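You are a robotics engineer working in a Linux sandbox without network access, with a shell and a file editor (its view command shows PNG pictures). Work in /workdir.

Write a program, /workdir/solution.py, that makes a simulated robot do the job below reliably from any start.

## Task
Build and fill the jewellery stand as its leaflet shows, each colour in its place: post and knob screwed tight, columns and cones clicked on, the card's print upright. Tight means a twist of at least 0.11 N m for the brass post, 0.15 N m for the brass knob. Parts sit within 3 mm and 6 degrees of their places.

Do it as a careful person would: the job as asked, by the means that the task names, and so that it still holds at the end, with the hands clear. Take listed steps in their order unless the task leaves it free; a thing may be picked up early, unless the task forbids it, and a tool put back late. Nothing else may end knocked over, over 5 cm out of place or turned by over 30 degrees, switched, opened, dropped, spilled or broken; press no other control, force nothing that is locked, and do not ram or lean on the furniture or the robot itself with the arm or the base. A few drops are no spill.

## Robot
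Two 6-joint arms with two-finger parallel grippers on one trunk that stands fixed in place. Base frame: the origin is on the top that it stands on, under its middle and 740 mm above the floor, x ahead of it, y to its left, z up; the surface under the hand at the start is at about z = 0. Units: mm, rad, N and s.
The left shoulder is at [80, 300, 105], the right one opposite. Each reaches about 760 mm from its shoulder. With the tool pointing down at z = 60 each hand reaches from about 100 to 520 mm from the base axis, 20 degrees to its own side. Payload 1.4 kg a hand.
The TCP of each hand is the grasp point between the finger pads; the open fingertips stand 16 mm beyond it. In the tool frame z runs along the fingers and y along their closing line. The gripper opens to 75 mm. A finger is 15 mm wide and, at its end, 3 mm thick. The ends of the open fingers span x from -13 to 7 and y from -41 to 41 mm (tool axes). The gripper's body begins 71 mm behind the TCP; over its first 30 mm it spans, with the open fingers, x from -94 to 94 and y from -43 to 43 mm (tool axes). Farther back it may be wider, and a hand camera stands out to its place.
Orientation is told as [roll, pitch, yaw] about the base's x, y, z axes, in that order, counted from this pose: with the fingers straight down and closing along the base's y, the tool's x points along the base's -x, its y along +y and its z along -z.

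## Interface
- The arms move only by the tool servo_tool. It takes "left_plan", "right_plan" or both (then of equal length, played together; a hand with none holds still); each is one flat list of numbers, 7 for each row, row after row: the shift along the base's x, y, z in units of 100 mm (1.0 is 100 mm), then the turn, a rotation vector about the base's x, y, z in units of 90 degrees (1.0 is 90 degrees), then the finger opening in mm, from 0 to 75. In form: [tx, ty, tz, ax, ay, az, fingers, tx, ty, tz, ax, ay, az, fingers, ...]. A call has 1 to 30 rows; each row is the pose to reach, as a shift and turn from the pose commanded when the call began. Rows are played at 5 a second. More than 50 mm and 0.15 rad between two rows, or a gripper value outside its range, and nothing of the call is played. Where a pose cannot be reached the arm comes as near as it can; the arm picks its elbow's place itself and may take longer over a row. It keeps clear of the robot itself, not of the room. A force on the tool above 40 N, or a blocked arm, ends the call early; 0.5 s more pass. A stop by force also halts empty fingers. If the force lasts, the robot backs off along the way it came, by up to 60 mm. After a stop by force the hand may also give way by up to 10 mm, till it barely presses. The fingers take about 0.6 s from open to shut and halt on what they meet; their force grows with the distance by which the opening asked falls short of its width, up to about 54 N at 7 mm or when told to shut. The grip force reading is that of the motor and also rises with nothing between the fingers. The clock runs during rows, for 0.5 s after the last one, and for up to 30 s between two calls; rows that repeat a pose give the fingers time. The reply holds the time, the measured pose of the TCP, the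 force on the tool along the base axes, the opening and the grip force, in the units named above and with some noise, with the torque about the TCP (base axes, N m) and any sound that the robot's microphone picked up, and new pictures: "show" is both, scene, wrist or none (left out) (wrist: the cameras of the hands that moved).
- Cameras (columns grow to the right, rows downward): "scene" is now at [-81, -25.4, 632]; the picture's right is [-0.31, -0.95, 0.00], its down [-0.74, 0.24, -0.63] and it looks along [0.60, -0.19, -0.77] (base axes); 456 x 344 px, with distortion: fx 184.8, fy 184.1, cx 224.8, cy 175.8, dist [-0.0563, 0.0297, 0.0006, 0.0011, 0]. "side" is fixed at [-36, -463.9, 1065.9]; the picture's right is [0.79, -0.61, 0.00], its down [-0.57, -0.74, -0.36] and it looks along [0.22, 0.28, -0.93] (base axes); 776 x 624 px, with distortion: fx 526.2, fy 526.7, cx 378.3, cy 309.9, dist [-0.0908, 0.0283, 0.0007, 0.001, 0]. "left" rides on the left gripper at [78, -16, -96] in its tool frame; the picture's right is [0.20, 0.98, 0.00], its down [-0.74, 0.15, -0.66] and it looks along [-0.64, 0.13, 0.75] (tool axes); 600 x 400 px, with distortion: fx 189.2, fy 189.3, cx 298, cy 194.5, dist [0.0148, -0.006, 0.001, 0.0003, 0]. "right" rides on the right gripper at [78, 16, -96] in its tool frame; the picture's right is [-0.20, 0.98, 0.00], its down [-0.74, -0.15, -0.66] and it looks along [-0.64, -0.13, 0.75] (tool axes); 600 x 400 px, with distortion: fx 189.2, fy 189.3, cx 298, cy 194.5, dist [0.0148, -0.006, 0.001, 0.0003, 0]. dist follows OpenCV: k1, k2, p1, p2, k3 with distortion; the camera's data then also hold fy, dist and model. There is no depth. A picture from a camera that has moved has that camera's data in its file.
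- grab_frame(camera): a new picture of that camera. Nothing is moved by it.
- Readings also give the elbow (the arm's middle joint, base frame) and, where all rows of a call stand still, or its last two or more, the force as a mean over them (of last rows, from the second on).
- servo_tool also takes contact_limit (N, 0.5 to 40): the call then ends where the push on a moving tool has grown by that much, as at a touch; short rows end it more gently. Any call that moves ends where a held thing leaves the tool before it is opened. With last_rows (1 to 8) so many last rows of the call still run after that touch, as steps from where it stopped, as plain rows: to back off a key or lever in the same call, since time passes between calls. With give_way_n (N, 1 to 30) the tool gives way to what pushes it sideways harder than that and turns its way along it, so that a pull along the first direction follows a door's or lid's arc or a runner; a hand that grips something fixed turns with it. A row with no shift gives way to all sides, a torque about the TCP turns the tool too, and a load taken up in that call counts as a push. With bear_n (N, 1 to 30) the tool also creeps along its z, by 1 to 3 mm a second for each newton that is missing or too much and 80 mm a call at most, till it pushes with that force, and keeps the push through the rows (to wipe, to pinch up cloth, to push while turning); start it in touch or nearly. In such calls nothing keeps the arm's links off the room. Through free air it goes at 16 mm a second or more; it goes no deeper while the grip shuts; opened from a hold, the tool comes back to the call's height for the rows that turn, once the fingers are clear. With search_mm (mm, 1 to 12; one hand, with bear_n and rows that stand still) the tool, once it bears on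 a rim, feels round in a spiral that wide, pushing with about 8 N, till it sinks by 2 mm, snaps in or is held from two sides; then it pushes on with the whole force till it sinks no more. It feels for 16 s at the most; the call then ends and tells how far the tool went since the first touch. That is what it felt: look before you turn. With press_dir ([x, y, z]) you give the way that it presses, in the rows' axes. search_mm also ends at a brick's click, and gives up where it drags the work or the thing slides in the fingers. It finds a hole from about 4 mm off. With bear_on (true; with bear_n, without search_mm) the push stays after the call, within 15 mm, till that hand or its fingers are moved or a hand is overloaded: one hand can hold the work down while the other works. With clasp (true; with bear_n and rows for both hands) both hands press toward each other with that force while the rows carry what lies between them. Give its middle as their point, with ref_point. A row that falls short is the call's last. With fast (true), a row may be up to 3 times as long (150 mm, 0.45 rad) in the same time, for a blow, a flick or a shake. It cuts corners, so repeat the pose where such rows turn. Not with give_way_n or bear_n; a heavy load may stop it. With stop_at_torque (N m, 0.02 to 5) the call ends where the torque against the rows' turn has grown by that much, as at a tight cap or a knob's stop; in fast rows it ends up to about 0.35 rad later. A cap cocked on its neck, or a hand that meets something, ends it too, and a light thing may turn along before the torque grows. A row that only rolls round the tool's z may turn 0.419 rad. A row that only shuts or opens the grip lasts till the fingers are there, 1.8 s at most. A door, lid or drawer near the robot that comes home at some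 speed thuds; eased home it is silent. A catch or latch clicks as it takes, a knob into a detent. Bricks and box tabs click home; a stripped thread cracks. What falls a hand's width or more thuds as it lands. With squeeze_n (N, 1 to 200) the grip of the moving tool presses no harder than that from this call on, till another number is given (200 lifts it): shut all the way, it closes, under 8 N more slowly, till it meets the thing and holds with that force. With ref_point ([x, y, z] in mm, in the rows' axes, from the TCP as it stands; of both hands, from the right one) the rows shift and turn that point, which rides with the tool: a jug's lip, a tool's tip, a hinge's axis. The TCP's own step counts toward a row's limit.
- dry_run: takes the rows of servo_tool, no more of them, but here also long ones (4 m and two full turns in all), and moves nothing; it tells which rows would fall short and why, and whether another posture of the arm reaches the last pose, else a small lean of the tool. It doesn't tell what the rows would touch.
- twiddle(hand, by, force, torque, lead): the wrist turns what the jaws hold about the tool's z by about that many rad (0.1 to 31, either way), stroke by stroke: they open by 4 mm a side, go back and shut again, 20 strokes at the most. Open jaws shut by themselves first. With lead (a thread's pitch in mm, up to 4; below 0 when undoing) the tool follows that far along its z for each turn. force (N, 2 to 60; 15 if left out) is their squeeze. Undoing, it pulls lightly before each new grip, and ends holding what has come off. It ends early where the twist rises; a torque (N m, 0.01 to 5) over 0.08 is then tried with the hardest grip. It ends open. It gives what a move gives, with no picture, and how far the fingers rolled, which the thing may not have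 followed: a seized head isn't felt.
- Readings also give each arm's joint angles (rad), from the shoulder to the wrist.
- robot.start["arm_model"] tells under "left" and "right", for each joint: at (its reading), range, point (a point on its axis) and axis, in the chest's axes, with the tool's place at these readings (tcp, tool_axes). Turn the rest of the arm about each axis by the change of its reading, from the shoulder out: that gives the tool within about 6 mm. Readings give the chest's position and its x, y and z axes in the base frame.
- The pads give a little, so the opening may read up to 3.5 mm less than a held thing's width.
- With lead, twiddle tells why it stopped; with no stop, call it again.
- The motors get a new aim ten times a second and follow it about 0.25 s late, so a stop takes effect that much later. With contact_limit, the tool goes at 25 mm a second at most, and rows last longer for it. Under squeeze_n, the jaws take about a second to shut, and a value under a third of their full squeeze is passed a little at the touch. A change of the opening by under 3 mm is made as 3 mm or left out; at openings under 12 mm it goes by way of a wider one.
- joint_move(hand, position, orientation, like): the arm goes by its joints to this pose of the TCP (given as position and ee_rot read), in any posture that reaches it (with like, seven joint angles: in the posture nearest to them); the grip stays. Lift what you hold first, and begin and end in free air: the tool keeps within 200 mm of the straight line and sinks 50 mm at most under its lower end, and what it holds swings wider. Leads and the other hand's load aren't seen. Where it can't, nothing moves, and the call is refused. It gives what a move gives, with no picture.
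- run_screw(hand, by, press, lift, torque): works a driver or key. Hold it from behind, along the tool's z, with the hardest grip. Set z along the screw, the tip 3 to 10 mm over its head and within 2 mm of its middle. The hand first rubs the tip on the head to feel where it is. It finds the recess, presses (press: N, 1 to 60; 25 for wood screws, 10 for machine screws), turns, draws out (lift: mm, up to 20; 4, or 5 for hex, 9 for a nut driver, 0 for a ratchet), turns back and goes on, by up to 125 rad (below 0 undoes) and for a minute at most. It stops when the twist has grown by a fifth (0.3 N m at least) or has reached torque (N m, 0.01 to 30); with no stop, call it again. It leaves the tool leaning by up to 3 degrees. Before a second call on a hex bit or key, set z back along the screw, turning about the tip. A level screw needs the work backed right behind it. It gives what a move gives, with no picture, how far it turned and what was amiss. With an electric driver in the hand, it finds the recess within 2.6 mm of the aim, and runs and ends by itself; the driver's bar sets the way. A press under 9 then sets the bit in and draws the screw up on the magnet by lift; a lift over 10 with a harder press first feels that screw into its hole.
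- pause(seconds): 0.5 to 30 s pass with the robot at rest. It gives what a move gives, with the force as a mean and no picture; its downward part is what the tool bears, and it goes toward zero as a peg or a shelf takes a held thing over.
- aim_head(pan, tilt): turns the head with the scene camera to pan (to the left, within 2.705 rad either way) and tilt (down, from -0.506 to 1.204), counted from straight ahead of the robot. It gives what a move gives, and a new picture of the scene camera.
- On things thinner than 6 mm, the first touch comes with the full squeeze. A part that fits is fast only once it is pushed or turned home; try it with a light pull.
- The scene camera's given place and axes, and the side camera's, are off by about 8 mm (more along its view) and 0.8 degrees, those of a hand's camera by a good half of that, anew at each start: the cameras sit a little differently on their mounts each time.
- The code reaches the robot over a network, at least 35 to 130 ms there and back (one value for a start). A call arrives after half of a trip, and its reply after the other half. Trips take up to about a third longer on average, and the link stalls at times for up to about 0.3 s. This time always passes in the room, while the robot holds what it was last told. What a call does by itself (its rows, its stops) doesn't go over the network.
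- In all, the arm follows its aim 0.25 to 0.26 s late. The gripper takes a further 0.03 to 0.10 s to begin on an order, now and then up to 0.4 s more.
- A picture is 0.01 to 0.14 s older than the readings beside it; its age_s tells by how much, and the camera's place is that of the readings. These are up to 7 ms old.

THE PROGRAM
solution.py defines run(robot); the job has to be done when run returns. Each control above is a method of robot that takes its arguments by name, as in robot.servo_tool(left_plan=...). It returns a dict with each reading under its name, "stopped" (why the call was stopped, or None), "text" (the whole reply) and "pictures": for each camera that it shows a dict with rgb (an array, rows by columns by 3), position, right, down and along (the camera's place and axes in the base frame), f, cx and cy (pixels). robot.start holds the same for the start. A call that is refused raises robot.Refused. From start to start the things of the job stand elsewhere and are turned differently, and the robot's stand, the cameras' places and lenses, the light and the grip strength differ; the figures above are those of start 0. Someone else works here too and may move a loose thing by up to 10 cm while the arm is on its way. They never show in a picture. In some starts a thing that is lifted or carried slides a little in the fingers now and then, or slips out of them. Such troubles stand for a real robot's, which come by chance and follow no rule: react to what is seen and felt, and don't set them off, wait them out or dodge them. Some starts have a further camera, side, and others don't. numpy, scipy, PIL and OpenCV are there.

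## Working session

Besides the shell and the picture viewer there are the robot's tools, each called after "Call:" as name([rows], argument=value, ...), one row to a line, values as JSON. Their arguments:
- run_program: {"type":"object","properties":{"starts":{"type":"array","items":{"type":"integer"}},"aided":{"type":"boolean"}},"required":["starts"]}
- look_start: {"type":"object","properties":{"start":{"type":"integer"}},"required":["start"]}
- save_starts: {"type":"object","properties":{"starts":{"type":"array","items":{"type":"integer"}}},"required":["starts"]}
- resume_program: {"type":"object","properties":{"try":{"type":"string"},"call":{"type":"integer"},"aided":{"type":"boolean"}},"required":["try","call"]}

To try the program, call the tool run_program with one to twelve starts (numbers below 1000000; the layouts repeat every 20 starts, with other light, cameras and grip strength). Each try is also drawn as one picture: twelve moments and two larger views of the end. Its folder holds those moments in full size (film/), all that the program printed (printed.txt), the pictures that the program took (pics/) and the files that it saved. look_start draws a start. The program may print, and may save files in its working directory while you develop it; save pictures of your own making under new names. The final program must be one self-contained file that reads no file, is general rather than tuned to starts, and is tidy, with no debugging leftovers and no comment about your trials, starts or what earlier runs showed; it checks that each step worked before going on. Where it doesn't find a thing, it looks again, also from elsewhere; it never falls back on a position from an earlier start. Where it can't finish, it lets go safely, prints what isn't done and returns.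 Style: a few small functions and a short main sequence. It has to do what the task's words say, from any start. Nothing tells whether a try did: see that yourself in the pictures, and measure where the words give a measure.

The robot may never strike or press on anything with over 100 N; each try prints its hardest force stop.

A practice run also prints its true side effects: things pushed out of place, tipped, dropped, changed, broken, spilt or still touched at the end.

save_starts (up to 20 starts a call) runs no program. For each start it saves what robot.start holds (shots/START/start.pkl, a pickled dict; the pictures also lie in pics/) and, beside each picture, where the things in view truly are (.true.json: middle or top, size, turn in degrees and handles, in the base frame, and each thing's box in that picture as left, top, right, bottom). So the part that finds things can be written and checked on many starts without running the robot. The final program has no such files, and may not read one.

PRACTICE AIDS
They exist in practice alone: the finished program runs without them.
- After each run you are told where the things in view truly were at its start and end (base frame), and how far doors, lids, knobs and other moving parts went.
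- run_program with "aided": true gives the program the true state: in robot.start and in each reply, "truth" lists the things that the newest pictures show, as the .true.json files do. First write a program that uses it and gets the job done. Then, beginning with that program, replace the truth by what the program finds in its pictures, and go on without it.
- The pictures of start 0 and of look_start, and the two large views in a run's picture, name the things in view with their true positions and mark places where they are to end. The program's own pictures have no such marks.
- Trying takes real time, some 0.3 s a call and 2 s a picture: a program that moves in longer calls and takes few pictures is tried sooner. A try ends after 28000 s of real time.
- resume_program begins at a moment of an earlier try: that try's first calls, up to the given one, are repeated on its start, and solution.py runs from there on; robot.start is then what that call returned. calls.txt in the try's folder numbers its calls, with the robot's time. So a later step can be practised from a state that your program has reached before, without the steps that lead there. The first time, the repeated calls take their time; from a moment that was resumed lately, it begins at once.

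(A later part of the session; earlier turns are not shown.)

```bash
cd /workdir; cat src/f_*.py
```

```text
# ---------------------------------------------------------------- the workplace

TABLE = (vec(40, -750), vec(660, 380))
LOOKOUTS = [vec(x, y, 0) for y in (-630, -460, -280, -100, 60, 220) for x in (170, 340, 510)]
# Looks for calibration, as turn, lean and height of the camera.
ROUND_THE_BASE = [(0, 0.3, 300), (-0.9, 0.15, 250), (-1.4, 0.35, 230), (0, 0, 240), (1.4, 0.35, 230), (0.8, 0.15, 250)]
ROUND_THE_BANGLES = [(0, 0.3, 320), (-0.9, 0.3, 260), (0.9, 0.3, 260), (0, 0.15, 220)]


def robot_parts():
    parts = [Thing("mast", Lathe([(45, 0), (45, 50), (25, 50), (25, 600)]), "black")]
    for y in (300, -300):
        parts += [Thing("plate", Block(72, 200, 0, 8), None, (60, y, 0)),
                  Thing("shoulder", Lathe([(42, 0), (42, 130)]), "black", (60, y, 0))]
    return parts


class Cell:
    """What is known of the table: the base with what is built on it, the loose parts and the fixtures."""

    def __init__(self, robot):
        self.robot, self.left, self.right = robot, Arm(robot, "left"), Arm(robot, "right")
        self.built, self.loose, self.fixtures = bare_base(), kit(), robot_parts()
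        self.gauge, self.arm = Gauge([self.right, self.left]), self.left
        self.hover = 0.0    # the height from which the working hand has come down

    def things(self, without=None):
        stand = [piece.carried(self.gauge.base) for piece in self.built] if self.gauge.base else []
        return stand + [thing for part in self.loose if part is not without for thing in part.things()] + self.fixtures

    def part_at(self, piece):
        """The loose part that was last seen about the place of this piece of the stand, if any."""
        spot = apply(self.gauge.base, piece.pose[0])
        return next((part for part in self.loose if part.piece(piece.name) and part.pose
                     and np.linalg.norm(level(part.pose[0] - spot)) < 15), None)

    def take(self, part, piece):
        part.pieces.remove(piece)
        if not part.pieces:
            self.loose.remove(part)

    def give_back(self, arm, dropped=False):
        """Counts the part that an arm held as loose again: where it stands, or about where it has fallen."""
        thing = arm.held.carried(arm.pose)
        dropped = dropped or bool(thing.tilt > 0.15)
        part = Part(thing.at(ORIGIN), pose=(level(thing.middle) if dropped else thing.pose[0], about(2, yaw_of(thing.pose[1]))))
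        part.handled, part.dropped, part.found, arm.held = True, dropped, not dropped, None
        self.loose.insert(0, part)
        return part

    # ------------------------------------------------------------ moving

    def arm_for(self, spot):
        return self.left if spot[1] > 0 and np.linalg.norm(spot - self.right.foot) > 450 else self.right

    def use(self, arm):
        """Makes this arm the working one; the other goes out of its way."""
        if arm is not self.arm:
            self.park()
        self.arm = arm

    def park(self):
        yaw = 0.3 if self.arm is self.left else -1.0
        self.reach([(self.arm.foot + about(2, yaw) @ vec(260, 0, 215), hand_axes(yaw, 0.5))])

    def way_to(self, stance, rise, force):
        """The corners of a way to rise above a tool pose, and what speaks against it; 100 rules it out.

        There has to be room to go down from there and to press with this force, if possible with some to spare.
        """
        arm = self.arm
        near = [thing.top for part in self.loose for thing in part.things()
                if min(np.linalg.norm(thing.pose[0] - pose[0]) for pose in (stance, arm.pose)) < 280]
        corners, lack = route(arm, over(stance, rise), self.things(), max(near, default=0) + 12)
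        for spare in (6, 0) if lack < 100 else ():
            inward = stance[0] - spare * unit(level(stance[0] - arm.foot)), stance[1]
            beyond = list(arm.joints_for(stacked([over(inward, rise), inward])))
            beyond += [arm.straining(beyond[-1], arm.held.pose[0], force)] if force else []
            if arm.can_go(corners, beyond):
                return corners, max(lack, 0) + 3 * (6 - spare)
        return None, 100

    def reach(self, stances, rise=0.0, force=0.0, **options):
        """Travels to rise above the first of these tool poses that is open to the robot, and returns that pose."""
        ways, self.hover = [], 0.0
        for stance in itertools.islice(stances, 200):
            ways.append((stance, *self.way_to(stance, rise, force)))
            if ways[-1][2] < 8 or sum(way[2] < 100 for way in ways) > 25:
                break
        stance, corners, cost = min(ways, key=lambda way: way[2] // 4, default=(None, None, 100))
        if cost >= 100:
            raise Trouble("the arm finds no way")
        say("  reach", [w[0] is stance for w in ways].index(True), "lack %.0f" % cost, stance[0], "yaw %.2f lean %.2f" % heading(stance[1]), "top %.0f" % forward(np.array(corners))[0][:, 2].max()) #D
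        self.arm.follow(corners, **options)
        self.hover = stance[0][2] + rise
        return stance

    def withdraw(self, **options):
        """Lifts the hand back to the height from which it came down, straight if it can."""
        arm, top = self.arm, over(self.arm.pose, max(self.hover - self.arm.pose[0][2], 0))
        straight = leeway(arm.joints_for(top)) > 0
        arm.follow(arm.line(top) if straight else [raised(arm, arm.pose, self.hover)], pace=10, **options)

    def look(self, arm, spot, turn=0.0, lean=0.15, height=280.0):
        self.use(arm)
        self.reach(viewpoints(arm, spot, self.things(), turn, lean, height), show="wrist")
        return arm.view()

    # ------------------------------------------------------------ the base

    def guess_base(self):
        """Finds the base roughly with the head's camera, and returns that view."""
        view = View(self.robot.grab_frame(camera="scene")["pictures"]["scene"])
        poses = scan(view, self.built[0], *TABLE, np.radians(np.arange(-138, -41, 6)))
        fits = [Fit(view, self.built, pose, spread(10, 10, 1e-3, 1e-5, 1e-5, 0.08)) for pose in poses]
        if not fits:
            raise Trouble("the base is not in sight")
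        self.gauge.guess_base(max(fits, key=lambda fit: fit.matched.sum()).pose)
        return view

    def find_leaflet(self, view):
        leaflet = Thing("leaflet", LEAFLET, "light", (0, 0, 137), about(2, -np.pi / 2) @ about(0, np.pi / 3))
        poses = scan(view, leaflet, vec(450, -500), vec(800, 100), np.radians([-9, -6, -3, 0, 3, 6, 9]), 2)
        fits = [Fit(view, [leaflet.at(ORIGIN)], pose, spread(10, 10, 3, 0.01, 0.02, 0.05)) for pose in poses]
        self.fixtures += [leaflet.at(fit.pose) for fit in fits if fit.share > 0.6][:1]

    def sight_base(self, view, others=()):
        """The base's pose as the view shows it, judged by the pieces that have no play."""
        firm = [piece for piece in self.built if piece.shape not in (DISH, KNOB, BANGLE, RING, CARD)]
        cover = [piece.carried(self.gauge.base) for piece in self.built if piece not in firm]
        return self.gauge.measure(view, firm, cover + list(others))

    def check_base(self):
        """Makes sure of the base's place, and finds it anew if it has been moved."""
        for turn in (0, 0.7, -0.7):
            if self.sight_base(self.look(self.right, self.gauge.base[0], turn, 0.3, 320)):
                return
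            self.park()
            self.guess_base()
        raise Trouble("the base is not in sight")

    # ------------------------------------------------------------ the loose parts

    def survey(self):
        """Calibrates the right arm on the base and the left one on the bangles, and finds the loose parts."""
        for arm in (self.right, self.left):
            arm.follow([raised(arm, arm.pose, 200)])
        self.find_leaflet(self.guess_base())
        unseen = Thing("unseen parts", Block(640, 1160, 0, 90), None, (360, -200, 0))
        self.fixtures.append(unseen)
        try:
            views = [self.look(self.right, self.gauge.base[0], *angle) for angle in ROUND_THE_BASE]
            views += [self.look(self.right, vec(x, y, 0), height=320)
                      for x, y in ((170, -430), (300, -630), (480, -480), (320, 20))]
        finally:
            self.fixtures.remove(unseen)
        self.right.fit_mount(views)
        if sum(bool(self.sight_base(view)) for view in views[:len(ROUND_THE_BASE)]) < 4:
            raise Trouble("the right arm could not be calibrated")
        self.search(views)
        bangles = [part for part in self.loose if part.found and part.pieces[0].shape is BANGLE]
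        views = [self.look(self.left, vec(320, 50, 0), *angle) for angle in ROUND_THE_BANGLES]
        views += [self.look(self.left, vec(x, y, 0), height=300) for x, y in ((180, 120), (450, 180))]
        self.left.fit_mount(views)
        for view, part in itertools.product(views, bangles):
            self.gauge.measure(view, part.pieces, self.things(part), part.pose)
        self.search(views)

    def standing(self, view, part):
        """Fits of a part that stands on the table, at the places where the view seems to show it."""
        first = part.pieces[0]
        yaws = np.radians(np.arange(0, 360, 10)) if isinstance(first.shape, Block) else np.zeros(1)
        for (position, R), turn in itertools.product(scan(view, first, *TABLE, yaws[:18]), yaws[::18]):
            yield Fit(view, part.pieces, (position, about(2, turn) @ R), spread(4, 4, 1, 0.004, 0.004, 0.08), self.things(part))

    def tumbled(self, view, part):
        """Fits of a part that stands, lies or leans on the table or on the base."""
        piece, others, base = part.pieces[0], self.things(part), self.gauge.base[0][:2]
        steady = [0] + TILTS.get(piece.shape, [])
        for tilt, floor in itertools.product(steady + ASLANT.get(piece.shape, []), (0, TOP)):
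            corners = (base - [110, 165], base + [110, 165]) if floor else TABLE
            yaws = np.linspace(0, 2 * np.pi, max(12, int(piece.shape.height / 3)) if 0 < tilt < 3 else 1, endpoint=False)
            for pose in scan(view, piece.resting(tilt, floor), *corners, yaws, 3):
                for slack in (0.03, 0.01) if tilt in steady else (0.2, 0.08):
                    fit = Fit(view, [piece], pose, piece.at(pose).doubt(4, 1.5, slack * bool(tilt) + 0.004, 0.15), others)
                    pose = lifted(fit.pose, floor - piece.at(fit.pose).bottom)
                fit.weight = 1 if tilt in steady else 0.85
                yield fit

    def credible(self, view, part, fit):
        """Whether a fit shows enough of a part, at a place where there is room for it and it was not sought in vain."""
        thing, others = part.pieces[0].at(fit.pose), self.things(part)
        if fit.share < 0.55 or sum(np.linalg.norm(fit.pose[0] - phantom) < 20 for phantom in part.phantoms) > 1:
            return False
        room = min(other.distance(level(thing.middle) + UP * (thing.bottom + 4)) for other in others)
        return room > (1 if part.dropped else min(thing.shape.radius, 35) - 8) and share_in_view(view, thing, others) > 0.4

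    def search(self, views, parts=None):
        """Looks in these views for these parts, or for all whose place is unknown. One that was dropped has to fit all views."""
        for view in views:
            view.pose = view.arm.camera_at(view)
            keep("search", view, things=self.things()) #D

        def evidence(fit):
            if not part.dropped:
                return fit.evidence
            doubt = part.pieces[0].at(fit.pose).doubt(2, 1, 0.03, 0.06)
            return fit.weight * sum(Fit(view, part.pieces, fit.pose, doubt, self.things(part)).evidence for view in views)

        for part in parts or [part for part in self.loose if not part.found]:
            sightings = self.tumbled if part.dropped else self.standing
            fits = [fit for view in views for fit in sightings(view, part) if self.credible(view, part, fit)]
            part.found = bool(fits)
            if fits:
                part.pose = max(fits, key=evidence).pose
                say("  found", part.pieces[0].name, part.pose[0], [(round(evidence(f)), round(f.share, 2), round(np.degrees(part.pieces[0].at(f.pose).tilt)), round(np.linalg.norm(f.pose[0] - part.pose[0]))) for f in sorted(fits, key=lambda f: -evidence(f))[:6]]) #D

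    def sight(self, view, part, doubt):
        """Corrects a part's pose, known within doubt mm, from a view; tells whether the part was there."""
        thing = part.things()[0]
        tilt, turn = (0.04, 0.08) if thing.fallen else (0.004, doubt / 200)
        fit = locate(view, part.pieces, part.pose, thing.doubt(doubt, min(doubt, 3), tilt, turn), self.things(part))
        if doubt < 10 or fit.share < 0.4: say("  sight", part.pieces[0].name, fit.matched, fit.open, fit.change * SC) #D
        if doubt < 10 or fit.share < 0.4: keep("sight", view, pieces=part.pieces, pose=part.pose, doubt=doubt, others=self.things(part)) #D
        if fit.share < 0.4:
            part.lose()
        else:
            part.pose = fit.pose
        return part.found

    def review(self, view):
        """Brings the loose parts up to date from a view."""
        for part in self.loose:
            if part.found and np.linalg.norm(part.pose[0] - view.pose[0]) < 430:
                if share_in_view(view, part.things()[0], self.things(part)) > 0.6:
                    self.sight(view, part, 10)
        if not all(part.found for part in self.loose):
            self.search([view])

    def confirm(self, part, name):
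        """Looks at a part where it was seen, from two sides if it was dropped; tells whether it is there."""
        spot = part.piece(name).carried(part.pose).middle
        arm, foot = self.arm_for(spot), part.piece(name).carried(part.pose).pose[0]
        if part.dropped:
            self.search([self.look(arm, spot, turn, height=190) for turn in (0.7, -0.7)], [part])
            part.phantoms += [part.pose[0]] * (not part.found)
        else:
            self.review(self.look(arm, foot, 0.8 * (len(part.phantoms) % 2)))
        return part.found and np.linalg.norm(part.piece(name).carried(part.pose).middle - spot) < 25

    def find(self, name):
        """A loose part with a piece of this name, just seen by the arm that is to take it."""
        parts = [part for part in self.loose if part.piece(name)]
        parts = [part for part in parts if part.dropped] or parts
        last = next((part.pose for part in parts if part.pose), self.arm.pose)[0]
        spots = sorted(LOOKOUTS, key=lambda spot: np.linalg.norm(spot - last))
        for turn, lookout in itertools.product((0, 0.8), [level(last)] + spots):
            if not any(part.found for part in parts):
                self.review(self.look(self.arm_for(lookout), lookout, turn))
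            for _ in range(3):
                part = next((part for part in parts if part.found), None)
                if part and self.confirm(part, name):
                    return part
        for part in parts:
            part.phantoms.clear()
            part.dropped = len(part.pieces) == 1
        raise Trouble(f"the {name} is not to be found")
```

```bash
cd /workdir; cat src/g_*.py
```

```text
# ---------------------------------------------------------------- taking and letting go

class Grip:
    """How a kind of part is held.

    The pads meet it at this height, where it is width thick, and the fingertips go depth below that.
    The fingers come to it with this opening. If it has fallen over, they take it at its waist.
    """

    def __init__(self, height, depth, width, opening, waist=0.0):
        self.height, self.depth, self.width, self.opening, self.waist = height, depth, width, opening, waist

    def tool(self, foot, yaw, lean):
        """The tool's pose on a part that stands at foot; higher, if the hand would meet the table."""
        R = hand_axes(yaw, lean)
        pad = UP * (16 - (self.depth - 6 * abs(np.sin(lean))) / np.cos(lean))
        return foot + UP * max(self.height, HEADROOM + R[2] @ pad - underside(R)) - R @ pad, R


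GRIPS = {POST: Grip(87.5, 14, 21.3, 50, 50), DISH: Grip(10, 8, 72, 75, 9), KNOB: Grip(24, 13, 25, 45, 24),
         COLUMN: Grip(50, 16, 49.4, 75, 40), BANGLE: Grip(8, 6.5, 70, 75, 8), CONE: Grip(22, 8.5, 13.4, 40, 5),
         RING: Grip(5, 3.8, 23, 42, 5), CARD: Grip(36, 10, 3, 24)}
LEANS = np.arange(-9, 9) * 0.1
HEADROOM = 7.0     # mm that the gripper's body stays above the table
BEST_LEAN = 0.2    # puts the fingertips straight under the wrist, so that pressing does not bend it


def underside(R):
    """How high the lowest point of the gripper's body and the camera is above the TCP, at these tool axes."""
    return min(R[2] @ vec(-94, 0, -61), R[2] @ vec(78, 0, -103) - 25)


def grip_for(thing):
    """The grip on a thing as it stands or lies, and the foot that this grip counts from."""
    grip = GRIPS[thing.shape]
    if not thing.fallen:
        return grip, thing.pose[0]
    waist, (radii, levels) = apply(thing.pose, UP * grip.waist), thing.shape.profile.T
    height, width = waist[2] - thing.bottom, 2 * np.interp(grip.waist, levels, radii)
    return Grip(height, min(height - 1.5, 12), width, grip.opening), waist - UP * height


def yaws_for(thing):
    """The yaws at which the fingers can close on a thing: across a card, or across the axis of a part that lies."""
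    if thing.shape is CARD:
        return yaw_of(thing.pose[1]) + vec(0, np.pi)
    if thing.fallen and thing.tilt < np.pi - 0.25:
        return np.arctan2(*thing.pose[1][1::-1, 2]) + vec(0, np.pi)
    return np.radians(np.arange(0, 360, 15))


def rise_over(thing):
    """How far the hand has to be above its grip on a thing for the fingertips to be level with the top."""
    grip = grip_for(thing)[0]
    return thing.top - thing.bottom - grip.height + grip.depth


def costs_on(cell, arm, thing, poses, rise):
    """The stance costs of tool poses on a thing; the thing and what it rests on are no obstacles."""
    grip, foot = grip_for(thing)
    obstacles = [other for other in cell.things() if other.distance(foot) > 5]
    return stance_costs(arm, poses, rise, grip.opening, obstacles)


def upright_lean(held):
    """The tool's lean at which the held part is upright."""
    return np.arctan2(-held.pose[1][0, 2], -held.pose[1][2, 2])


def resting_lean(held):
    """The lean that rests the held part on the table as near to upright as the hand allows, and the tilt that is left."""
    leans, points = np.r_[upright_lean(held), np.arange(-1, 1.2, 0.04)], held.balls[:, :3]
    free = [lean for lean, R in zip(leans, hand_axes(0, leans)) if underside(R) > (points @ R[2]).min() + 4 and abs(lean) < 1.2]
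    return min(((lean, abs(wrap(lean - leans[0]))) for lean in free), key=lambda option: option[1], default=(0.0, np.pi))


def grips_on(cell, arm, thing, rise):
    """All tool poses that grip a thing, and their costs by lean and yaw. One that has fallen has to be turned up by them."""
    grip, foot = grip_for(thing)
    poses = [grip.tool(foot, yaw, lean) for lean in LEANS for yaw in yaws_for(thing)]
    costs = costs_on(cell, arm, thing, poses, rise)
    if thing.fallen or grip.height < 15:
        costs += [100 * (position[2] + underside(R) < foot[2] + HEADROOM + 0.1) for position, R in poses]
    if thing.fallen:
        costs += [25 * resting_lean(thing.carried(inverse(pose)))[1] for pose in poses]
    return poses, costs.reshape(len(LEANS), -1) + 3 * np.abs(LEANS - BEST_LEAN)[:, None]


def tool_for(held, seat, yaw):
    """The tool pose, heading about along yaw, that stands the held part upright on a seat."""
    R = hand_axes(yaw, upright_lean(held))
    R = rot(np.cross(R @ held.pose[1][:, 2], seat[1][:, 2])) @ R
    if held.shape is CARD:
        R = about(2, wrap(2 * (yaw_of(seat[1]) - yaw_of(R @ held.pose[1]))) / 2) @ R
    return seat[0] - R @ held.pose[0], R


def ways_to_stand(cell, seat, rise):
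    """The tool poses that stand the held part on a seat, the best first."""
    thing = cell.arm.held.at(seat)
    poses = [tool_for(cell.arm.held, seat, yaw) for yaw in yaws_for(thing)]
    return ranked(poses, costs_on(cell, cell.arm, thing, poses, rise))


def sight_held(cell, view):
    """Finds how the part sits in the hand. Returns how far it has slid in the fingers, and how well it was seen."""
    arm = view.arm
    tool = compose(view.pose, inverse(arm.mount))
    axes = np.kron(np.eye(2), tool[1])
    near, far = (axes @ spread(1.5 * k, 0.5, 1.5 * k, 0.012, 0.03 * k, 0.012) @ axes.T for k in (1, 3))
    fit, wide = Fit(view, [arm.gripped], tool, near, cell.things()), locate(view, [arm.gripped], tool, far, cell.things())
    slid = wide.share > max(0.6, fit.share + 0.15) and wide.matched[0] > fit.matched[0] + 8
    keep("held", view, pieces=[arm.gripped], pose=tool, doubt=near, others=cell.things()) #D
    say("  held", fit.matched, fit.open, axes.T @ fit.change * SC, "SLID" * int(slid), wide.matched, axes.T @ wide.change * SC, "w", arm.width) #D
    if slid or fit.matched[0] > 10:
        arm.held = arm.gripped.carried(compose(inverse(tool), (wide if slid else fit).pose))
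    if slid:
        arm.gripped = arm.held
    return slid * np.linalg.norm(wide.change[:3]), (wide if slid else fit).share


def close_in(cell, part, piece, stance):
    """Goes by sight to just above the grip on a piece, and returns that grip."""
    arm, (yaw, lean) = cell.arm, heading(stance[1])
    for doubt in (6, 2):
        if not cell.sight(arm.view(), part, doubt):
            raise Trouble(f"the {piece.name} is not where it was")
        thing = piece.carried(part.pose)
        grip, foot = grip_for(thing)
        stance = grip.tool(foot, min(yaws_for(thing), key=lambda other: abs(wrap(other - yaw))), lean)
        arm.slide(over(stance, rise_over(thing) + 4), pace=10, show="wrist" if doubt > 2 else "none")
    arm.settle(over(stance, rise_over(thing) + 4), within=float(np.clip((grip.opening - grip.width) / 6, 0.6, 1.2)))
    return stance


def go_down(arm, part, piece, stance, on_floor):
    """Lowers the open fingers round a piece. Beside a flat one they feel for the floor, which corrects its place."""
    thing = piece.carried(part.pose)
    grip = grip_for(thing)[0]
    if on_floor and grip.height < 16:
        felt = arm.sink(stance, np.arange(rise_over(thing), -20, -3)) + grip.height - grip.depth
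        say("  floor %.1f" % felt) #D
        if felt > 10:
            raise Trouble(f"the fingers do not get down beside the {piece.name}")
        ray = unit(apply(stance, arm.mount[0]) - thing.middle)
        shift = felt * (UP + level(ray) * ray[2] / (ray[2] ** 2 + 0.06))
        stance, part.pose = ((pose[0] + shift, pose[1]) for pose in (stance, part.pose))
    else:
        arm.slide(stance, pace=6, touch=True)
    if arm.miss(stance)[2] < grip.depth:
        arm.settle(stance, within=2)
    say("  down", arm.miss(stance) @ stance[1], brief(arm.reply, arm.side)) #D
    if arm.miss(stance)[2] > 4:
        raise Trouble(f"the fingers do not get down beside the {piece.name}")


def grasp(cell, part, piece):
    """Shuts the fingers on a piece and lifts it."""
    arm, thing = cell.arm, piece.carried(part.pose)
    grip, (position, R) = grip_for(thing)[0], thing.carried(inverse(arm.pose)).pose
    arm.grip(0, squeeze_n=200)
    say("  shut", brief(arm.reply, arm.side)) #D
    if not max(grip.width - 4.5, 0.8) < arm.width < grip.width + 2:
        arm.grip(grip.opening)
        raise Trouble(f"the fingers have not got the {piece.name}")
    arm.held = arm.gripped = piece.at((position * [1, 0, 1], about(1, np.arctan2(R[0, 2], R[2, 2]))))
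    cell.take(part, piece)
    cell.withdraw(show="wrist")


def pick(cell, step):
    """Takes up the part for a step, if possible with a grip that also suits its place.

    One that had fallen over, or that hangs by a poor grip, is stood on the table instead.
    """
    part = cell.find(step.piece.name)
    arm, piece = cell.arm, part.piece(step.piece.name)
    thing, on_place = piece.carried(part.pose), part is cell.part_at(step.piece)
    rise = max(rise_over(thing) + 10, step.rise * on_place)
    poses, costs = grips_on(cell, arm, thing, rise)
    if arm is cell.right and not thing.fallen:
        later = grips_on(cell, arm, step.piece.carried(cell.gauge.base), step.rise)[1]
        costs += np.minimum(later.min(1, keepdims=True), 30)
    say("pick", piece.name, arm.side, thing.pose[0], "tilt %.2f" % thing.tilt, "cost %.1f" % costs.min(), "t%.0f" % arm.reply["time"]) #D
    if costs.min() >= 100:
        part.lose()
    arm.opening = GRIPS[piece.shape].opening
    stance = close_in(cell, part, piece, cell.reach(ranked(poses, costs.ravel()), rise, show="wrist"))
    go_down(arm, part, piece, stance, not on_place)
    grasp(cell, part, piece)
    slid, seen = sight_held(cell, arm.view())
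    if thing.fallen or (part.dropped and seen < 0.4):
        set_aside(cell)
        cell.loose[0].dropped = True
    elif slid > 15 and thing.bottom < 5 and not part.pieces:
        put_down(cell, level(thing.pose[0]), heading(stance[1])[0])


def lower(arm, stance, top, bottom):
    """Lowers the held part, in small steps near these two heights above a pose. Returns the height at which it touches."""
    heights = [height for height in np.arange(top - 3, bottom - 10, -3.0) if not bottom + 8 < height < top - 13]
    return arm.sink(stance, heights, arm.held.pose[0], 2.5 if arm.held.shape is POST else 3.5)


def let_go(cell):
    """Opens the hand on a part that stands, and lifts it clear."""
    arm = cell.arm
    arm.relax()
    part = cell.give_back(arm)
    arm.grip(GRIPS[part.pieces[0].shape].opening)
    cell.withdraw(show="wrist")


def resting_pose(held, spot, yaw):
    """The tool pose that rests the held part on a spot of the table."""
    R = hand_axes(yaw, resting_lean(held)[0])
    thing = held.carried((np.zeros(3), R))
    return spot - level(thing.middle) - UP * thing.bottom, R


def put_down(cell, spot, yaw):
    """Lowers the held part onto the table, and lets go of it."""
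    arm, stance = cell.arm, resting_pose(cell.arm.held, spot, yaw)
    arm.sink(stance, np.arange(11, -17, -3), arm.held.middle)
    cell.hover = max(cell.hover, arm.held.carried(arm.pose).top + 20)
    let_go(cell)


def set_aside(cell):
    """Stands the held part on a free spot of the table that is handy for the right arm."""
    arm, things, held = cell.arm, cell.things(), cell.arm.held
    spots = np.array(list(itertools.product(np.arange(80, 460, 15), np.arange(-600, 120, 15), [0.0])))
    gaps = np.min([thing.distance(spots + UP * 5) for thing in things], 0) - held.shape.radius
    strain = sum(np.abs(np.linalg.norm(spots - each.foot, axis=1) - 290) ** 2 for each in {arm, cell.right}) / 100
    costs = strain + 4 * np.maximum(45 - gaps, 0) + np.linalg.norm(spots - arm.pose[0], axis=1) / 10 + 1e4 * (gaps < 12)
    say("aside", held.name, arm.side, spots[np.argmin(costs)], "gap %.0f" % gaps[np.argmin(costs)], "lean %.2f left %.2f" % resting_lean(held)) #D

    def stances(spot):
        poses = [resting_pose(held, spot, yaw) for yaw in np.radians(np.arange(0, 360, 15))]
        return ranked(poses, stance_costs(arm, poses, 25, GRIPS[held.shape].opening, things))[:3]

    stance = cell.reach((pose for spot in ranked(spots, costs / 100) for pose in stances(spot)), 25, show="wrist")
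    sight_held(cell, arm.view())
    put_down(cell, level(apply(stance, held.middle)), heading(stance[1])[0])
```

```bash
cd /workdir; cat src/h_*.py src/z_*.py; cat dev_tail.py build.sh; cat x9.py
```

```text
# ---------------------------------------------------------------- the leaflet's steps

THREAD, CLICK = "thread", "click"
PUSHES = (15, 21, 27, 33)    # N, tried in turn till a part clicks
# Where to try, forward and to the left, till a part goes onto its peg.
NUDGES = [(0, 0), (0, 0), (-1.5, 0), (1.5, 0), (0, 1.5), (0, -1.5), (0, 0), (-3, 0), (3, 0),
          (-1.5, 2), (1.5, -2), (1.5, 2), (-1.5, -2), (-4.5, 0), (4.5, 0)]
# How much nearer to the camera than their outlines show the parts are when held.
NEARER = {POST: 1.2, DISH: 0.5, KNOB: 2.5, COLUMN: 0, BANGLE: -0.3, CONE: -0.5, RING: -1.2, CARD: 1}


class Step:
    """A part and its place on the base.

    peg is the height of what it goes over there, and rest how high it stays till its fastening is made.
    """

    def __init__(self, name, place, peg, rest=0.0, fastening=None):
        self.piece = next(part.piece(name) for part in kit() if part.piece(name)).at((place, EYE))
        self.peg, self.rise, self.rest, self.fastening = peg, peg + 12, rest, fastening


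def leaflet_steps():
    steps = [Step("post", POST_PLACE, 11.4, 3.9, THREAD), Step("dish", POST_PLACE + UP * 90.3, 16),
             Step("knob", POST_PLACE + UP * 92.6, 11.3, 6, THREAD)]
    steps += [Step("column", place, 21, 3, CLICK) for place in COLUMN_PLACES]
    for height, colours in ((0, ("red", "blue")), (16, ("yellow", "white")), (32, ("green", "purple"))):
        steps += [Step(colour + " bangle", place + UP * height, 81.5 - height) for colour, place in zip(colours, COLUMN_PLACES)]
    steps += [Step("cone", place, 10, 2.5, CLICK) for place in CONE_PLACES]
    steps += [Step(colour + " ring", place + UP * 10.5, 33.5) for colour, place in zip(("gold", "pink", "teal"), CONE_PLACES)]
    return steps + [Step("card", CARD_PLACE, 11)]


def fetch(cell, step):
    """Gets the part into the right hand, by way of the table if its first grip does not suit its place.

    Returns the tool poses that put it there.
    """
    for _ in range(8):
        if not cell.arm.held:
            pick(cell, step)
            continue
        stances = cell.arm is cell.right and ways_to_stand(cell, compose(cell.gauge.base, step.piece.pose), step.rise)
        if stances and not (step.fastening and abs(heading(stances[0][1])[1] - BEST_LEAN) > 0.45):
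            return stances
        set_aside(cell)
    raise Trouble(f"no grip on the {step.piece.name} suits its place")


def shifted(stance, forward_left):
    return stance[0] + about(2, heading(stance[1])[0]) @ vec(*forward_left, 0), stance[1]


def aim(cell, step, stance):
    """Corrects the tool pose that has the held part on its place, from the newest picture of both."""
    arm = cell.right
    view = arm.view()
    base = cell.sight_base(view, [arm.held.carried(arm.pose)])
    if not base:
        raise Trouble("the base is not where it was")
    sight_held(cell, view)
    stance = tool_for(arm.held, compose(base, step.piece.pose), heading(stance[1])[0])
    return shifted(stance, (NEARER[arm.held.shape], 0))


def stance_below(arm, stance):
    """The pose, shifted sideways to where the held part is."""
    return stance[0] + level(arm.miss(stance, arm.held.pose[0])), stance[1]


def draw_along(arm, stance, height):
    """Draws the card, which stands on an end of its slot, to and fro till it drops. Returns its new height."""
    for shift in np.r_[-1.5:-8:-1.5, -3:8:1.5]:
        arm.slide(lifted(shifted(stance, (shift, 0)), height - 6), pace=2, touch=True)
        say("    draw", shift, arm.miss(stance, arm.held.pose[0]) @ about(2, heading(stance[1])[0])) #D
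        if arm.miss(stance, arm.held.pose[0])[2] < height - 3.5:
            return lower(arm, stance_below(arm, stance), height - 3, 0)
    return height


def engage(cell, step, stance):
    """Lowers the held part by sight, and here and there round that aim, till it goes onto its peg. Returns that pose."""
    arm = cell.right
    tried = stance = aim(cell, step, stance)
    for nudge in NUDGES:
        arm.slide(lifted(tried, step.peg + 5), pace=8, show="wrist")
        stance = aim(cell, step, stance)
        tried = shifted(stance, nudge)
        arm.settle(lifted(tried, step.peg + 4), arm.held.pose[0])
        height = lower(arm, tried, step.peg, step.rest)
        say("  peck", nudge, "at", arm.miss(stance, arm.held.pose[0]) @ about(2, heading(stance[1])[0]), "depth %.1f" % (step.peg - height), brief(arm.reply)) #D
        if step.piece.shape is CARD and 4 < height < step.peg - 1.5:
            height = draw_along(arm, tried, height)
        if height < step.rest + min(0.5 * (step.peg - step.rest), 4):
            off = arm.miss(aim(cell, step, stance), arm.held.pose[0])
            say("  engaged", off @ about(2, heading(stance[1])[0])) #D
            if np.linalg.norm(level(off)) < 5:
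                return stance_below(arm, stance)
    raise Trouble(f"the {step.piece.name} does not go on")


def lay(cell, step, stance):
    """Lowers the held hoop over its column or cone, and centres it there."""
    arm = cell.right
    arm.slide(lifted(aim(cell, step, stance), step.peg + 4), pace=8, show="wrist")
    stance = aim(cell, step, stance)
    arm.settle(lifted(stance, step.peg + 3), arm.held.pose[0], 1.5)
    height = lower(arm, stance, step.peg, 0)
    say("  laid", arm.miss(stance, arm.held.pose[0]), brief(arm.reply)) #D
    if height > 8:
        raise Trouble(f"the {step.piece.name} does not go down")
    if step.piece.shape is BANGLE:
        arm.slide(lifted(stance, height + 3), pace=8, show="wrist")
        first = stance #D
        stance = aim(cell, step, stance)
        say("  second", (stance[0] - first[0]) @ about(2, heading(stance[1])[0]), "felt %.1f" % height, "yaw %.2f" % (heading(stance[1])[0] - yaw_of(cell.gauge.base[1]))) #D
        arm.settle(lifted(stance, 1.5), arm.held.pose[0])
        say("  centred", arm.miss(stance, arm.held.pose[0]), brief(arm.reply)) #D


def click_on(arm, stance, clicks):
    """Presses the held part down, harder and harder, till the arm has heard more clicks or it withstands a light pull."""
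    foot = arm.held.pose[0]
    for force in PUSHES:
        if arm.clicks == clicks:
            arm.exert(arm.joints_for(stance), point=foot, force=force)
            say("  press", force, arm.miss(stance, foot), brief(arm.reply)) #D
    if arm.clicks == clicks:
        arm.exert(arm.joints_for(stance), point=foot, force=-10)
        say("  pull", arm.miss(stance, foot), brief(arm.reply)) #D
        if arm.miss(stance, foot)[2] > 3:
            raise Trouble(f"the {arm.held.name} does not click on")


def put(cell, step):
    """Fetches the part and leaves it on its place, or on its thread."""
    stances = fetch(cell, step)
    say("put", step.piece.name, "t%.0f" % cell.right.reply["time"]) #D
    stance = cell.reach(stances, step.rise, PUSHES[-2] * (step.fastening == CLICK), show="wrist")
    clicks = cell.right.clicks
    stance = (lay if step.piece.shape in (BANGLE, RING) else engage)(cell, step, stance)
    if step.fastening == CLICK:
        click_on(cell.right, stance, clicks)
    let_go(cell)


def sight_placed(cell, step, view):
    """The fit of a part about its place in a view, or None if it is not to be seen there."""
    base = cell.sight_base(view, [step.piece.carried(cell.gauge.base)])
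    if not base:
        return None
    sideways, upward = (2, 0.4) if step.piece.shape in (BANGLE, RING) else (0.5, 3)
    doubt = spread(sideways, sideways, upward, 0.01, 0.01, 0.02)
    fit = locate(view, [step.piece.at(ORIGIN)], compose(base, step.piece.pose), doubt, [t.carried(base) for t in cell.built])
    say("  placed", step.piece.name, fit.matched, fit.open, np.kron(np.eye(2), base[1]).T @ fit.change * SC) #D
    keep("placed", view, pieces=[step.piece.at(ORIGIN)], pose=compose(base, step.piece.pose), doubt=doubt, others=[t.carried(base) for t in cell.built]) #D
    return fit if fit.share > 0.4 and fit.matched[0] > 12 else None


def card_in_slot(cell, view):
    """Whether a view from the front shows the card in its slot: it hides the far rail and not the near one."""
    base = cell.sight_base(view, [Thing("card", CARD, "light", CARD_PLACE).carried(cell.gauge.base)])
    if not base or (apply(inverse(base), view.pose[0]) - CARD_PLACE)[1] > -50:
        return False
    near, far = ([CARD_PLACE + (x, y, z) for x in range(-15, 16, 3)] for y, z in ((-6.8, 7), (5, 11)))
    near, far = (sample(view.likeness("brass"), view.project(apply(base, rail))).mean() for rail in (near, far))
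    say("  rails", near, far) #D
    return near - far > 0.4


def in_place(cell, step, raised=0.0):
    """Whether the part stands on its place, or no more than raised above it. It looks from elsewhere before it says no."""
    spot = apply(cell.gauge.base, step.piece.pose[0])
    for turn in (None, 0.5, -0.5):
        view = cell.right.view() if turn is None else cell.look(cell.right, spot, turn, 0.3, spot[2] + 170)
        if step.piece.shape is CARD:
            right = card_in_slot(cell, view)
        else:
            fit = sight_placed(cell, step, view)
            play = 4 if step.piece.shape is RING else 2.3    # a ring that is round its cone is centred by it
            right = fit and np.hypot(*fit.change[:2]) < play and -3.5 < fit.change[2] < raised + 2.7
        if right:
            return True
    return False


def widest_stroke(cell, thing):
    """The lean and the yaws, in clockwise order, of the widest turn that the hand can make round a thing."""
    arm, foot, strokes = cell.right, thing.pose[0], []
    yaws = np.arctan2(*(foot - arm.foot)[1::-1]) + np.arange(1.65, -1.66, -0.1)
    for lean in (0, 0.1, 0.2, 0.3):
        costs = costs_on(cell, arm, thing, [GRIPS[thing.shape].tool(foot, yaw, lean) for yaw in yaws], 0)
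        barred = np.r_[-1, np.flatnonzero(costs >= 100), len(yaws)]
        widest = np.argmax(np.diff(barred))
        strokes.append((lean, yaws[barred[widest] + 1:barred[widest + 1]]))
    return max(strokes, key=lambda stroke: len(stroke[1]))


def withstands_twist(arm):
    """Twists the gripped part on in small turns. Tells whether it took well over the twist asked for plus the wrist's friction."""
    arm.relax()
    arm.grip(0, squeeze_n=200)
    (position, R), twists = arm.pose, []
    while len(twists) < 16 and all(0.16 < twist < 0.42 for twist in twists):
        before = arm.q[5] #D
        q = arm.joints_for((position, about(2, heading(arm.pose[1])[0] - heading(R)[0]) @ R))
        twists.append(arm.exert(np.r_[q[:5], arm.q[5] - arm.bias[5]], torque=0.7)[arm.side + "_moment"][2])
        say("  twist", "%.0f" % ((arm.q[5] - before) * 1e3), brief(arm.reply)) #D
    return twists[-1] >= 0.42 or min(twists) > 0.16 and np.mean(twists[-8:]) > 0.27


def tighten(cell, step):
    """Screws down the part that stands on its thread, stroke by stroke, till it is tight."""
    arm, grip = cell.right, GRIPS[step.piece.shape]
    thing = step.piece.carried(lifted(cell.gauge.base, step.rest))
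    lean, yaws = widest_stroke(cell, thing)
    say("tighten", step.piece.name, lean, len(yaws), "t%.0f" % arm.reply["time"]) #D
    if len(yaws) < 8:
        raise Trouble(f"there is no room to turn the {thing.name}")

    def stroke(foot):
        return arm.joints_for(stacked([grip.tool(foot, yaw, lean) for yaw in yaws]))

    foot, rise, arm.opening = thing.pose[0], rise_over(thing) + 6, grip.opening
    poses, costs = grips_on(cell, arm, thing, rise)
    arm.slide(cell.reach(ranked(poses, costs.ravel()), rise), pace=10)
    for _ in range(900 // len(yaws)):
        arm.follow(stroke(foot)[np.argmin(np.abs(stroke(foot) - arm.q).sum(1))::-1], show="wrist")
        fit = sight_placed(cell, step, arm.view())
        foot = fit.pose[0] if fit else foot
        arm.settle(grip.tool(foot, yaws[0], lean), within=1.2)
        arm.grip(0, squeeze_n=28)
        if abs(arm.width - grip.width) > 4.5:
            arm.grip(grip.opening)
            raise Trouble(f"the fingers have not got the {thing.name}")
        stopped = arm.follow(stroke(foot - UP * 1.5)[1:], touch=True, stop_at_torque=0.15)["stopped"]
        say("  stroke", arm.miss(grip.tool(foot, heading(arm.pose[1])[0], lean)), "%.2f" % (yaws[0] - heading(arm.pose[1])[0]), brief(arm.reply)) #D
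        tight = (stopped or not fit or fit.change[2] < 1.2) and withstands_twist(arm)
        arm.relax()
        arm.grip(grip.opening)
        if tight:
            return cell.withdraw(show="wrist")
    raise Trouble(f"the {thing.name} does not get tight")


def assemble(cell, step):
    """Does one step of the leaflet, or what an earlier attempt has left of it."""
    loose = step.rest if step.fastening == THREAD else 0
    if not (cell.part_at(step.piece) and in_place(cell, step, loose)):
        put(cell, step)
        if not in_place(cell, step, loose):
            raise Trouble(f"the {step.piece.name} is not on its place")
    if step.fastening == THREAD:
        tighten(cell, step)
        if not in_place(cell, step):
            raise Trouble(f"the {step.piece.name} is not screwed right down")
    cell.loose.remove(cell.part_at(step.piece))
    cell.built.append(step.piece)


# ---------------------------------------------------------------- the job

def recover(cell):
    """After trouble, gets the hand empty and clear and makes sure of the base."""
    arm = cell.arm
    arm.relax()
    if arm.held and arm.width < 0.8:
        say("DROPPED", arm.held.name, arm.pose[0]) #D
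        cell.give_back(arm, dropped=True)
    if not arm.held and arm.opening == 0:
        arm.grip(min(arm.width + 20, 75))
    cell.withdraw()
    if arm is cell.right and cell.gauge.base:
        cell.check_base()
    if arm.held and arm.held.shape is not CARD:
        set_aside(cell)


def persist(cell, action, *arguments, attempts=7):
    """Does an action, and again after trouble."""
    for attempt in range(attempts):
        try:
            if attempt:
                recover(cell)
            return action(cell, *arguments)
        except (Trouble, cell.robot.Refused) as trouble:
            say("TROUBLE", repr(trouble)[:300], "t%.0f" % cell.arm.reply["time"]) #D
            reason = str(trouble)
    raise Trouble(reason)


def finish(cell):
    """Leaves the hands empty and clear of the work."""
    if cell.arm.held or cell.arm.opening == 0:
        recover(cell)
    if cell.arm.held:
        set_aside(cell)
    cell.withdraw()
    cell.park()


def run(robot):
    cell, steps = Cell(robot), leaflet_steps()
    try:
        persist(cell, Cell.survey, attempts=3)
        while steps:
            persist(cell, assemble, steps[0])
            steps.pop(0)
    except Trouble as trouble:
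        print(f"Stopped: {trouble}. Not done: {', '.join(step.piece.name for step in steps)}.")
    with contextlib.suppress(Trouble):
        persist(cell, finish, attempts=3)
    say("END", len(steps), "t%.0f" % cell.arm.reply["time"], "cpu %.0f" % __import__("time").process_time()) #D
import os, traceback
def run(robot):
    cell, failed = Cell(robot), []
    try:
        persist(cell, Cell.survey, attempts=2)
        for step in leaflet_steps():
            if failed and failed[-1] in ('post', 'dish') and step.piece.name in ('dish', 'knob'): continue
            try: persist(cell, assemble, step, attempts=4)
            except Trouble as t:
                say("FAILED", step.piece.name, t); failed.append(step.piece.name)
                if len(failed) > 2: break
                persist(cell, finish, attempts=2)
        persist(cell, finish, attempts=2)
    except Exception: say("CRASH", traceback.format_exc()[-900:])
    say("END", failed, "t%.0f" % cell.arm.reply["time"], "cpu %.0f" % __import__("time").process_time())
#!/bin/bash
# usage: build.sh [body]   (default: src/z_main.py)
cd /workdir
cat src/[a-y]_*.py > lib.py
cat lib.py ${1:-src/z_main.py} > solution.py
python3 -m py_compile solution.py
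import os, traceback
def drop(cell, step, rng):
    pick(cell, step); arm = cell.arm
    things = cell.things()
    spots = np.array(list(itertools.product(np.arange(150, 460, 15), np.arange(-600, 150, 15), [0.0])))
    gaps = np.min([t.distance(spots + UP * 5) for t in things], 0)
    ok = spots[(gaps > 50) & (abs(np.linalg.norm(spots - arm.foot, axis=1) - 300) < 90)]
    spot = ok[rng.integers(len(ok))]; yaw = np.arctan2(*(spot - arm.foot)[1::-1])
    lean = rng.uniform(.7, 1.2)
    cell.reach([(spot + UP * h, hand_axes(yaw + d, lean)) for h in (rng.uniform(90, 130), 150) for d in (rng.uniform(-1, 1), 0)])
    say("DROP", step.piece.name, arm.pose[0], "t%.0f" % arm.reply["time"])
    arm.grip(75); cell.give_back(arm, dropped=True)
def run(robot):
    cell = Cell(robot); rng = np.random.default_rng(int(sum(robot.start["right_position"]) ** 2))
    S = {s.piece.name: s for s in leaflet_steps()}
    try:
        persist(cell, Cell.survey, attempts=2)
        for name in ['knob', 'cone', 'column', ['post', 'dish', 'gold ring'][rng.integers(3)]]:
            try:
                persist(cell, drop, S[name], rng, attempts=2)
                persist(cell, fetch, S[name], attempts=4)
                say("GOT", name, "t%.0f" % cell.arm.reply["time"], "cpu %.0f" % __import__("time").process_time())
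                persist(cell, set_aside, attempts=1)
            except Trouble as t:
                say("FAILED", name, t); persist(cell, finish, attempts=2)
        persist(cell, finish, attempts=2)
    except Exception: say("CRASH", traceback.format_exc()[-900:])
    say("END", "t%.0f" % cell.arm.reply["time"], "cpu %.0f" % __import__("time").process_time())
```

```bash
cd /workdir; cat lg.sh; grep -n "TROUBLE\|FAILED\|CRASH\|DROP\|SLID\|END\|GOT\|^pick\|^aside\|found" runs/019_start6/dbg.txt | cut -c1-220 | tail -62
```

```text
#!/bin/bash
# lg.sh RUN START [from-pattern] [count]
grep -v "^  found\|gauge slab True\|gauge .* bangle\|reach 0 lack [-0-7]\|settled [0-3]" runs/$1_start$2/dbg.txt | sed -n "/${3:-pick}/,\$p" | sed 's/  */ /g; s/\[ /[/g; s/ \]/]/g' | cut -c1-170 | head -${4:-60}
30:  found white bangle [416.8 109.6   1.5] [(52, 0.84, 0, 0), (41, 0.82, 0, 10), (31, 0.79, 0, 6), (30, 0.82, 0, 9)]
31:  found knob [ 119.5 -399.9   -0.4] [(43, 0.96, 0, 0), (41, 0.99, 0, 1), (31, 0.87, 0, 8), (12, 1.0, 0, 426)]
32:  found gold ring [315.4 137.6  -0.2] [(18, 0.91, 0, 0)]
33:  found pink ring [447.  229.1   0.6] [(15, 0.82, 0, 0), (15, 0.99, 0, 25), (15, 0.81, 0, 2), (14, 0.96, 0, 11), (7, 0.75, 0, 16), (7, 0.74, 0, 13)]
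34:  found teal ring [142.4 184.    0. ] [(20, 0.8, 0, 0), (18, 1.0, 0, 16), (9, 1.0, 0, 22)]
80:pick knob right [ 116.9 -408.2   -3.1] tilt 0.00 cost 0.6 t89
83:TROUBLE Trouble('the knob is not where it was') t93
87:  found knob [ 170.7 -373.1   -0.6] [(38, 0.88, 0, 0)]
89:pick knob right [ 175.  -370.5   -3.2] tilt 0.00 cost 0.4 t104
99:DROP knob [ 416.7 -180.   124.8] t118
101:  found knob [ 395.7 -273.3    8.9] [(55, 0.9, 82, 0), (42, 0.79, 83, 18)]
104:  found knob [ 396.7 -272.7    6.1] [(117, 0.95, 78, 0), (61, 0.78, 52, 2), (30, 0.78, 114, 17), (-24, 0.56, 39, 27), (-33, 0.63, 120, 37)]
105:pick knob right [ 396.7 -272.7    6.1] tilt 1.36 cost 7.9 t131
127:aside knob right [ 215. -555.    0.] gap 51 lean 0.88 left 0.05
138:  found knob [ 221.3 -563.4    0.2] [(99, 0.95, 0, 0), (97, 0.92, 0, 4), (56, 0.86, 39, 19), (49, 0.86, 37, 19), (33, 0.86, 33, 14), (31, 0.86, 33, 18)]
139:pick knob right [ 221.3 -563.4    0.2] tilt 0.00 cost 0.0 t185
148:GOT knob t201 cpu 57
149:aside knob right [ 200. -555.    0.] gap 59 lean 0.23 left 0.00
159:pick cone right [ 305.9 -441.3   -2.6] tilt 0.01 cost 0.0 t216
169:DROP cone [ 326.8 -449.2   88.6] t230
171:  found cone [ 339.  -457.    14.6] [(57, 0.99, 106, 0), (48, 0.98, 119, 9), (30, 0.83, 80, 4)]
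174:  found cone [ 338.6 -457.7   14.9] [(149, 0.95, 106, 0), (146, 0.94, 110, 4), (62, 0.87, 135, 19), (24, 0.77, 74, 3), (23, 0.95, 61, 108), (5, 0.57, 107, 327)]
175:pick cone right [ 338.6 -457.7   14.9] tilt 1.85 cost 18.3 t249
198:aside cone right [ 320. -450.    0.] gap 46 lean -0.64 left 0.68
201:TROUBLE Trouble('stopped in row 16 (right hand): the arm was blocked (forearm on something outside); the commanded pose is now the measured one') t292
204:aside cone right [ 320. -450.    0.] gap 46 lean -0.64 left 0.68
206:  held [37] [55] [  1.6  -0.9  -0.7  -3.8  29.1 -18.1] SLID [52] [  4.1  -1.   -3.5  -4.1  39.6 -19.8] w 27.2
213:  found cone [ 320.2 -452.5   17.4] [(52, 0.97, 111, 0), (42, 0.94, 113, 7), (21, 0.75, 65, 7)]
216:  found cone [ 320.7 -453.3   14.3] [(152, 0.92, 107, 0), (150, 0.97, 110, 5), (108, 0.92, 127, 14), (13, 0.73, 66, 5), (6, 0.95, 62, 124), (-20, 0.93, 135, 101)]
217:pick cone right [ 320.7 -453.3   14.3] tilt 1.86 cost 19.7 t334
240:aside cone right [ 320. -450.    0.] gap 50 lean -0.64 left 0.71
250:  found cone [ 309.  -468.8   18.9] [(48, 1.0, 113, 0), (44, 0.97, 0, 22), (27, 0.9, 134, 14), (17, 0.94, 138, 119)]
253:  found cone [ 318.1 -473.2    0.7] [(133, 0.99, 1, 0), (132, 0.95, 0, 1), (18, 0.83, 113, 164), (15, 0.84, 116, 21), (-14, 0.82, 117, 26), (-14, 0.74, 113, 20)]
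254:pick cone right [ 318.1 -473.2    0.7] tilt 0.01 cost 0.0 t413
263:GOT cone t446 cpu 139
264:aside cone right [ 320. -450.    0.] gap 48 lean 0.19 left 0.00
274:pick column right [ 439.5 -341.3    1.7] tilt 0.02 cost 0.0 t461
284:DROP column [ 161.5 -505.3  102.6] t480
286:  found column [ 173.7 -523.1   30.4] [(49, 0.78, 77, 0), (40, 0.69, 106, 66), (36, 0.58, 87, 69)]
289:  found column [ 178.3 -524.6   28.4] [(185, 0.77, 91, 0), (175, 0.8, 91, 2), (147, 0.78, 91, 1), (-7, 0.56, 90, 70), (-37, 0.56, 127, 47), (-54, 0.62, 61, 155)]
290:pick column right [ 178.3 -524.6   28.4] tilt 1.58 cost 1.7 t507
298:TROUBLE Trouble('the arm fell short') t546
303:  found column [ 178.5 -525.9   28.4] [(180, 0.8, 91, 0), (178, 0.8, 90, 1), (151, 0.8, 90, 2), (20, 0.6, 89, 70), (-51, 0.65, 64, 130), (-53, 0.62, 64, 123)]
304:pick column right [ 178.5 -525.9   28.4] tilt 1.59 cost 1.7 t558
317:TROUBLE Trouble('the fingers do not get down beside the column') t603
322:  found column [ 177.5 -525.    28.3] [(172, 0.8, 90, 0), (171, 0.78, 91, 1), (148, 0.8, 90, 1), (11, 0.61, 89, 70), (-57, 0.6, 62, 128)]
323:pick column right [ 177.5 -525.    28.3] tilt 1.57 cost 1.7 t615
336:TROUBLE Trouble('the fingers do not get down beside the column') t658
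341:  found column [ 177.9 -525.3   28.2] [(161, 0.79, 90, 0), (161, 0.77, 92, 1), (137, 0.78, 90, 1), (137, 0.71, 91, 1), (26, 0.62, 89, 70), (-88, 0.67, 61, 131)]
342:pick column right [ 177.9 -525.3   28.2] tilt 1.58 cost 1.7 t671
355:TROUBLE Trouble('the fingers do not get down beside the column') t714
356:FAILED column the fingers do not get down beside the column
359:pick dish right [ 394.3 -522.2  -11.9] tilt 0.01 cost 0.6 t719
374:TROUBLE Trouble('the fingers have not got the dish') t743
378:pick dish right [ 382.5 -536.7    3.1] tilt 0.01 cost 0.1 t751
398:DROP dish [ 433.  -329.9   97.2] t777
400:  found dish [ 452.5 -329.3    1.7] [(62, 0.84, 3, 0), (54, 0.68, 0, 5), (29, 0.66, 177, 15), (9, 0.75, 161, 301), (9, 0.68, 16, 476)]
403:  found dish [ 454.  -330.5   -0.7] [(208, 0.91, 0, 0), (199, 0.65, 1, 6), (175, 0.88, 2, 1), (47, 0.86, 29, 242), (39, 0.87, 29, 307), (38, 0.87, 29, 275)]
404:pick dish right [ 454.  -330.5   -0.7] tilt 0.01 cost 0.0 t792
423:GOT dish t826 cpu 272
424:aside dish right [  80. -585.    0.] gap 51 lean 0.19 left 0.00
432:END t844 cpu 272
```

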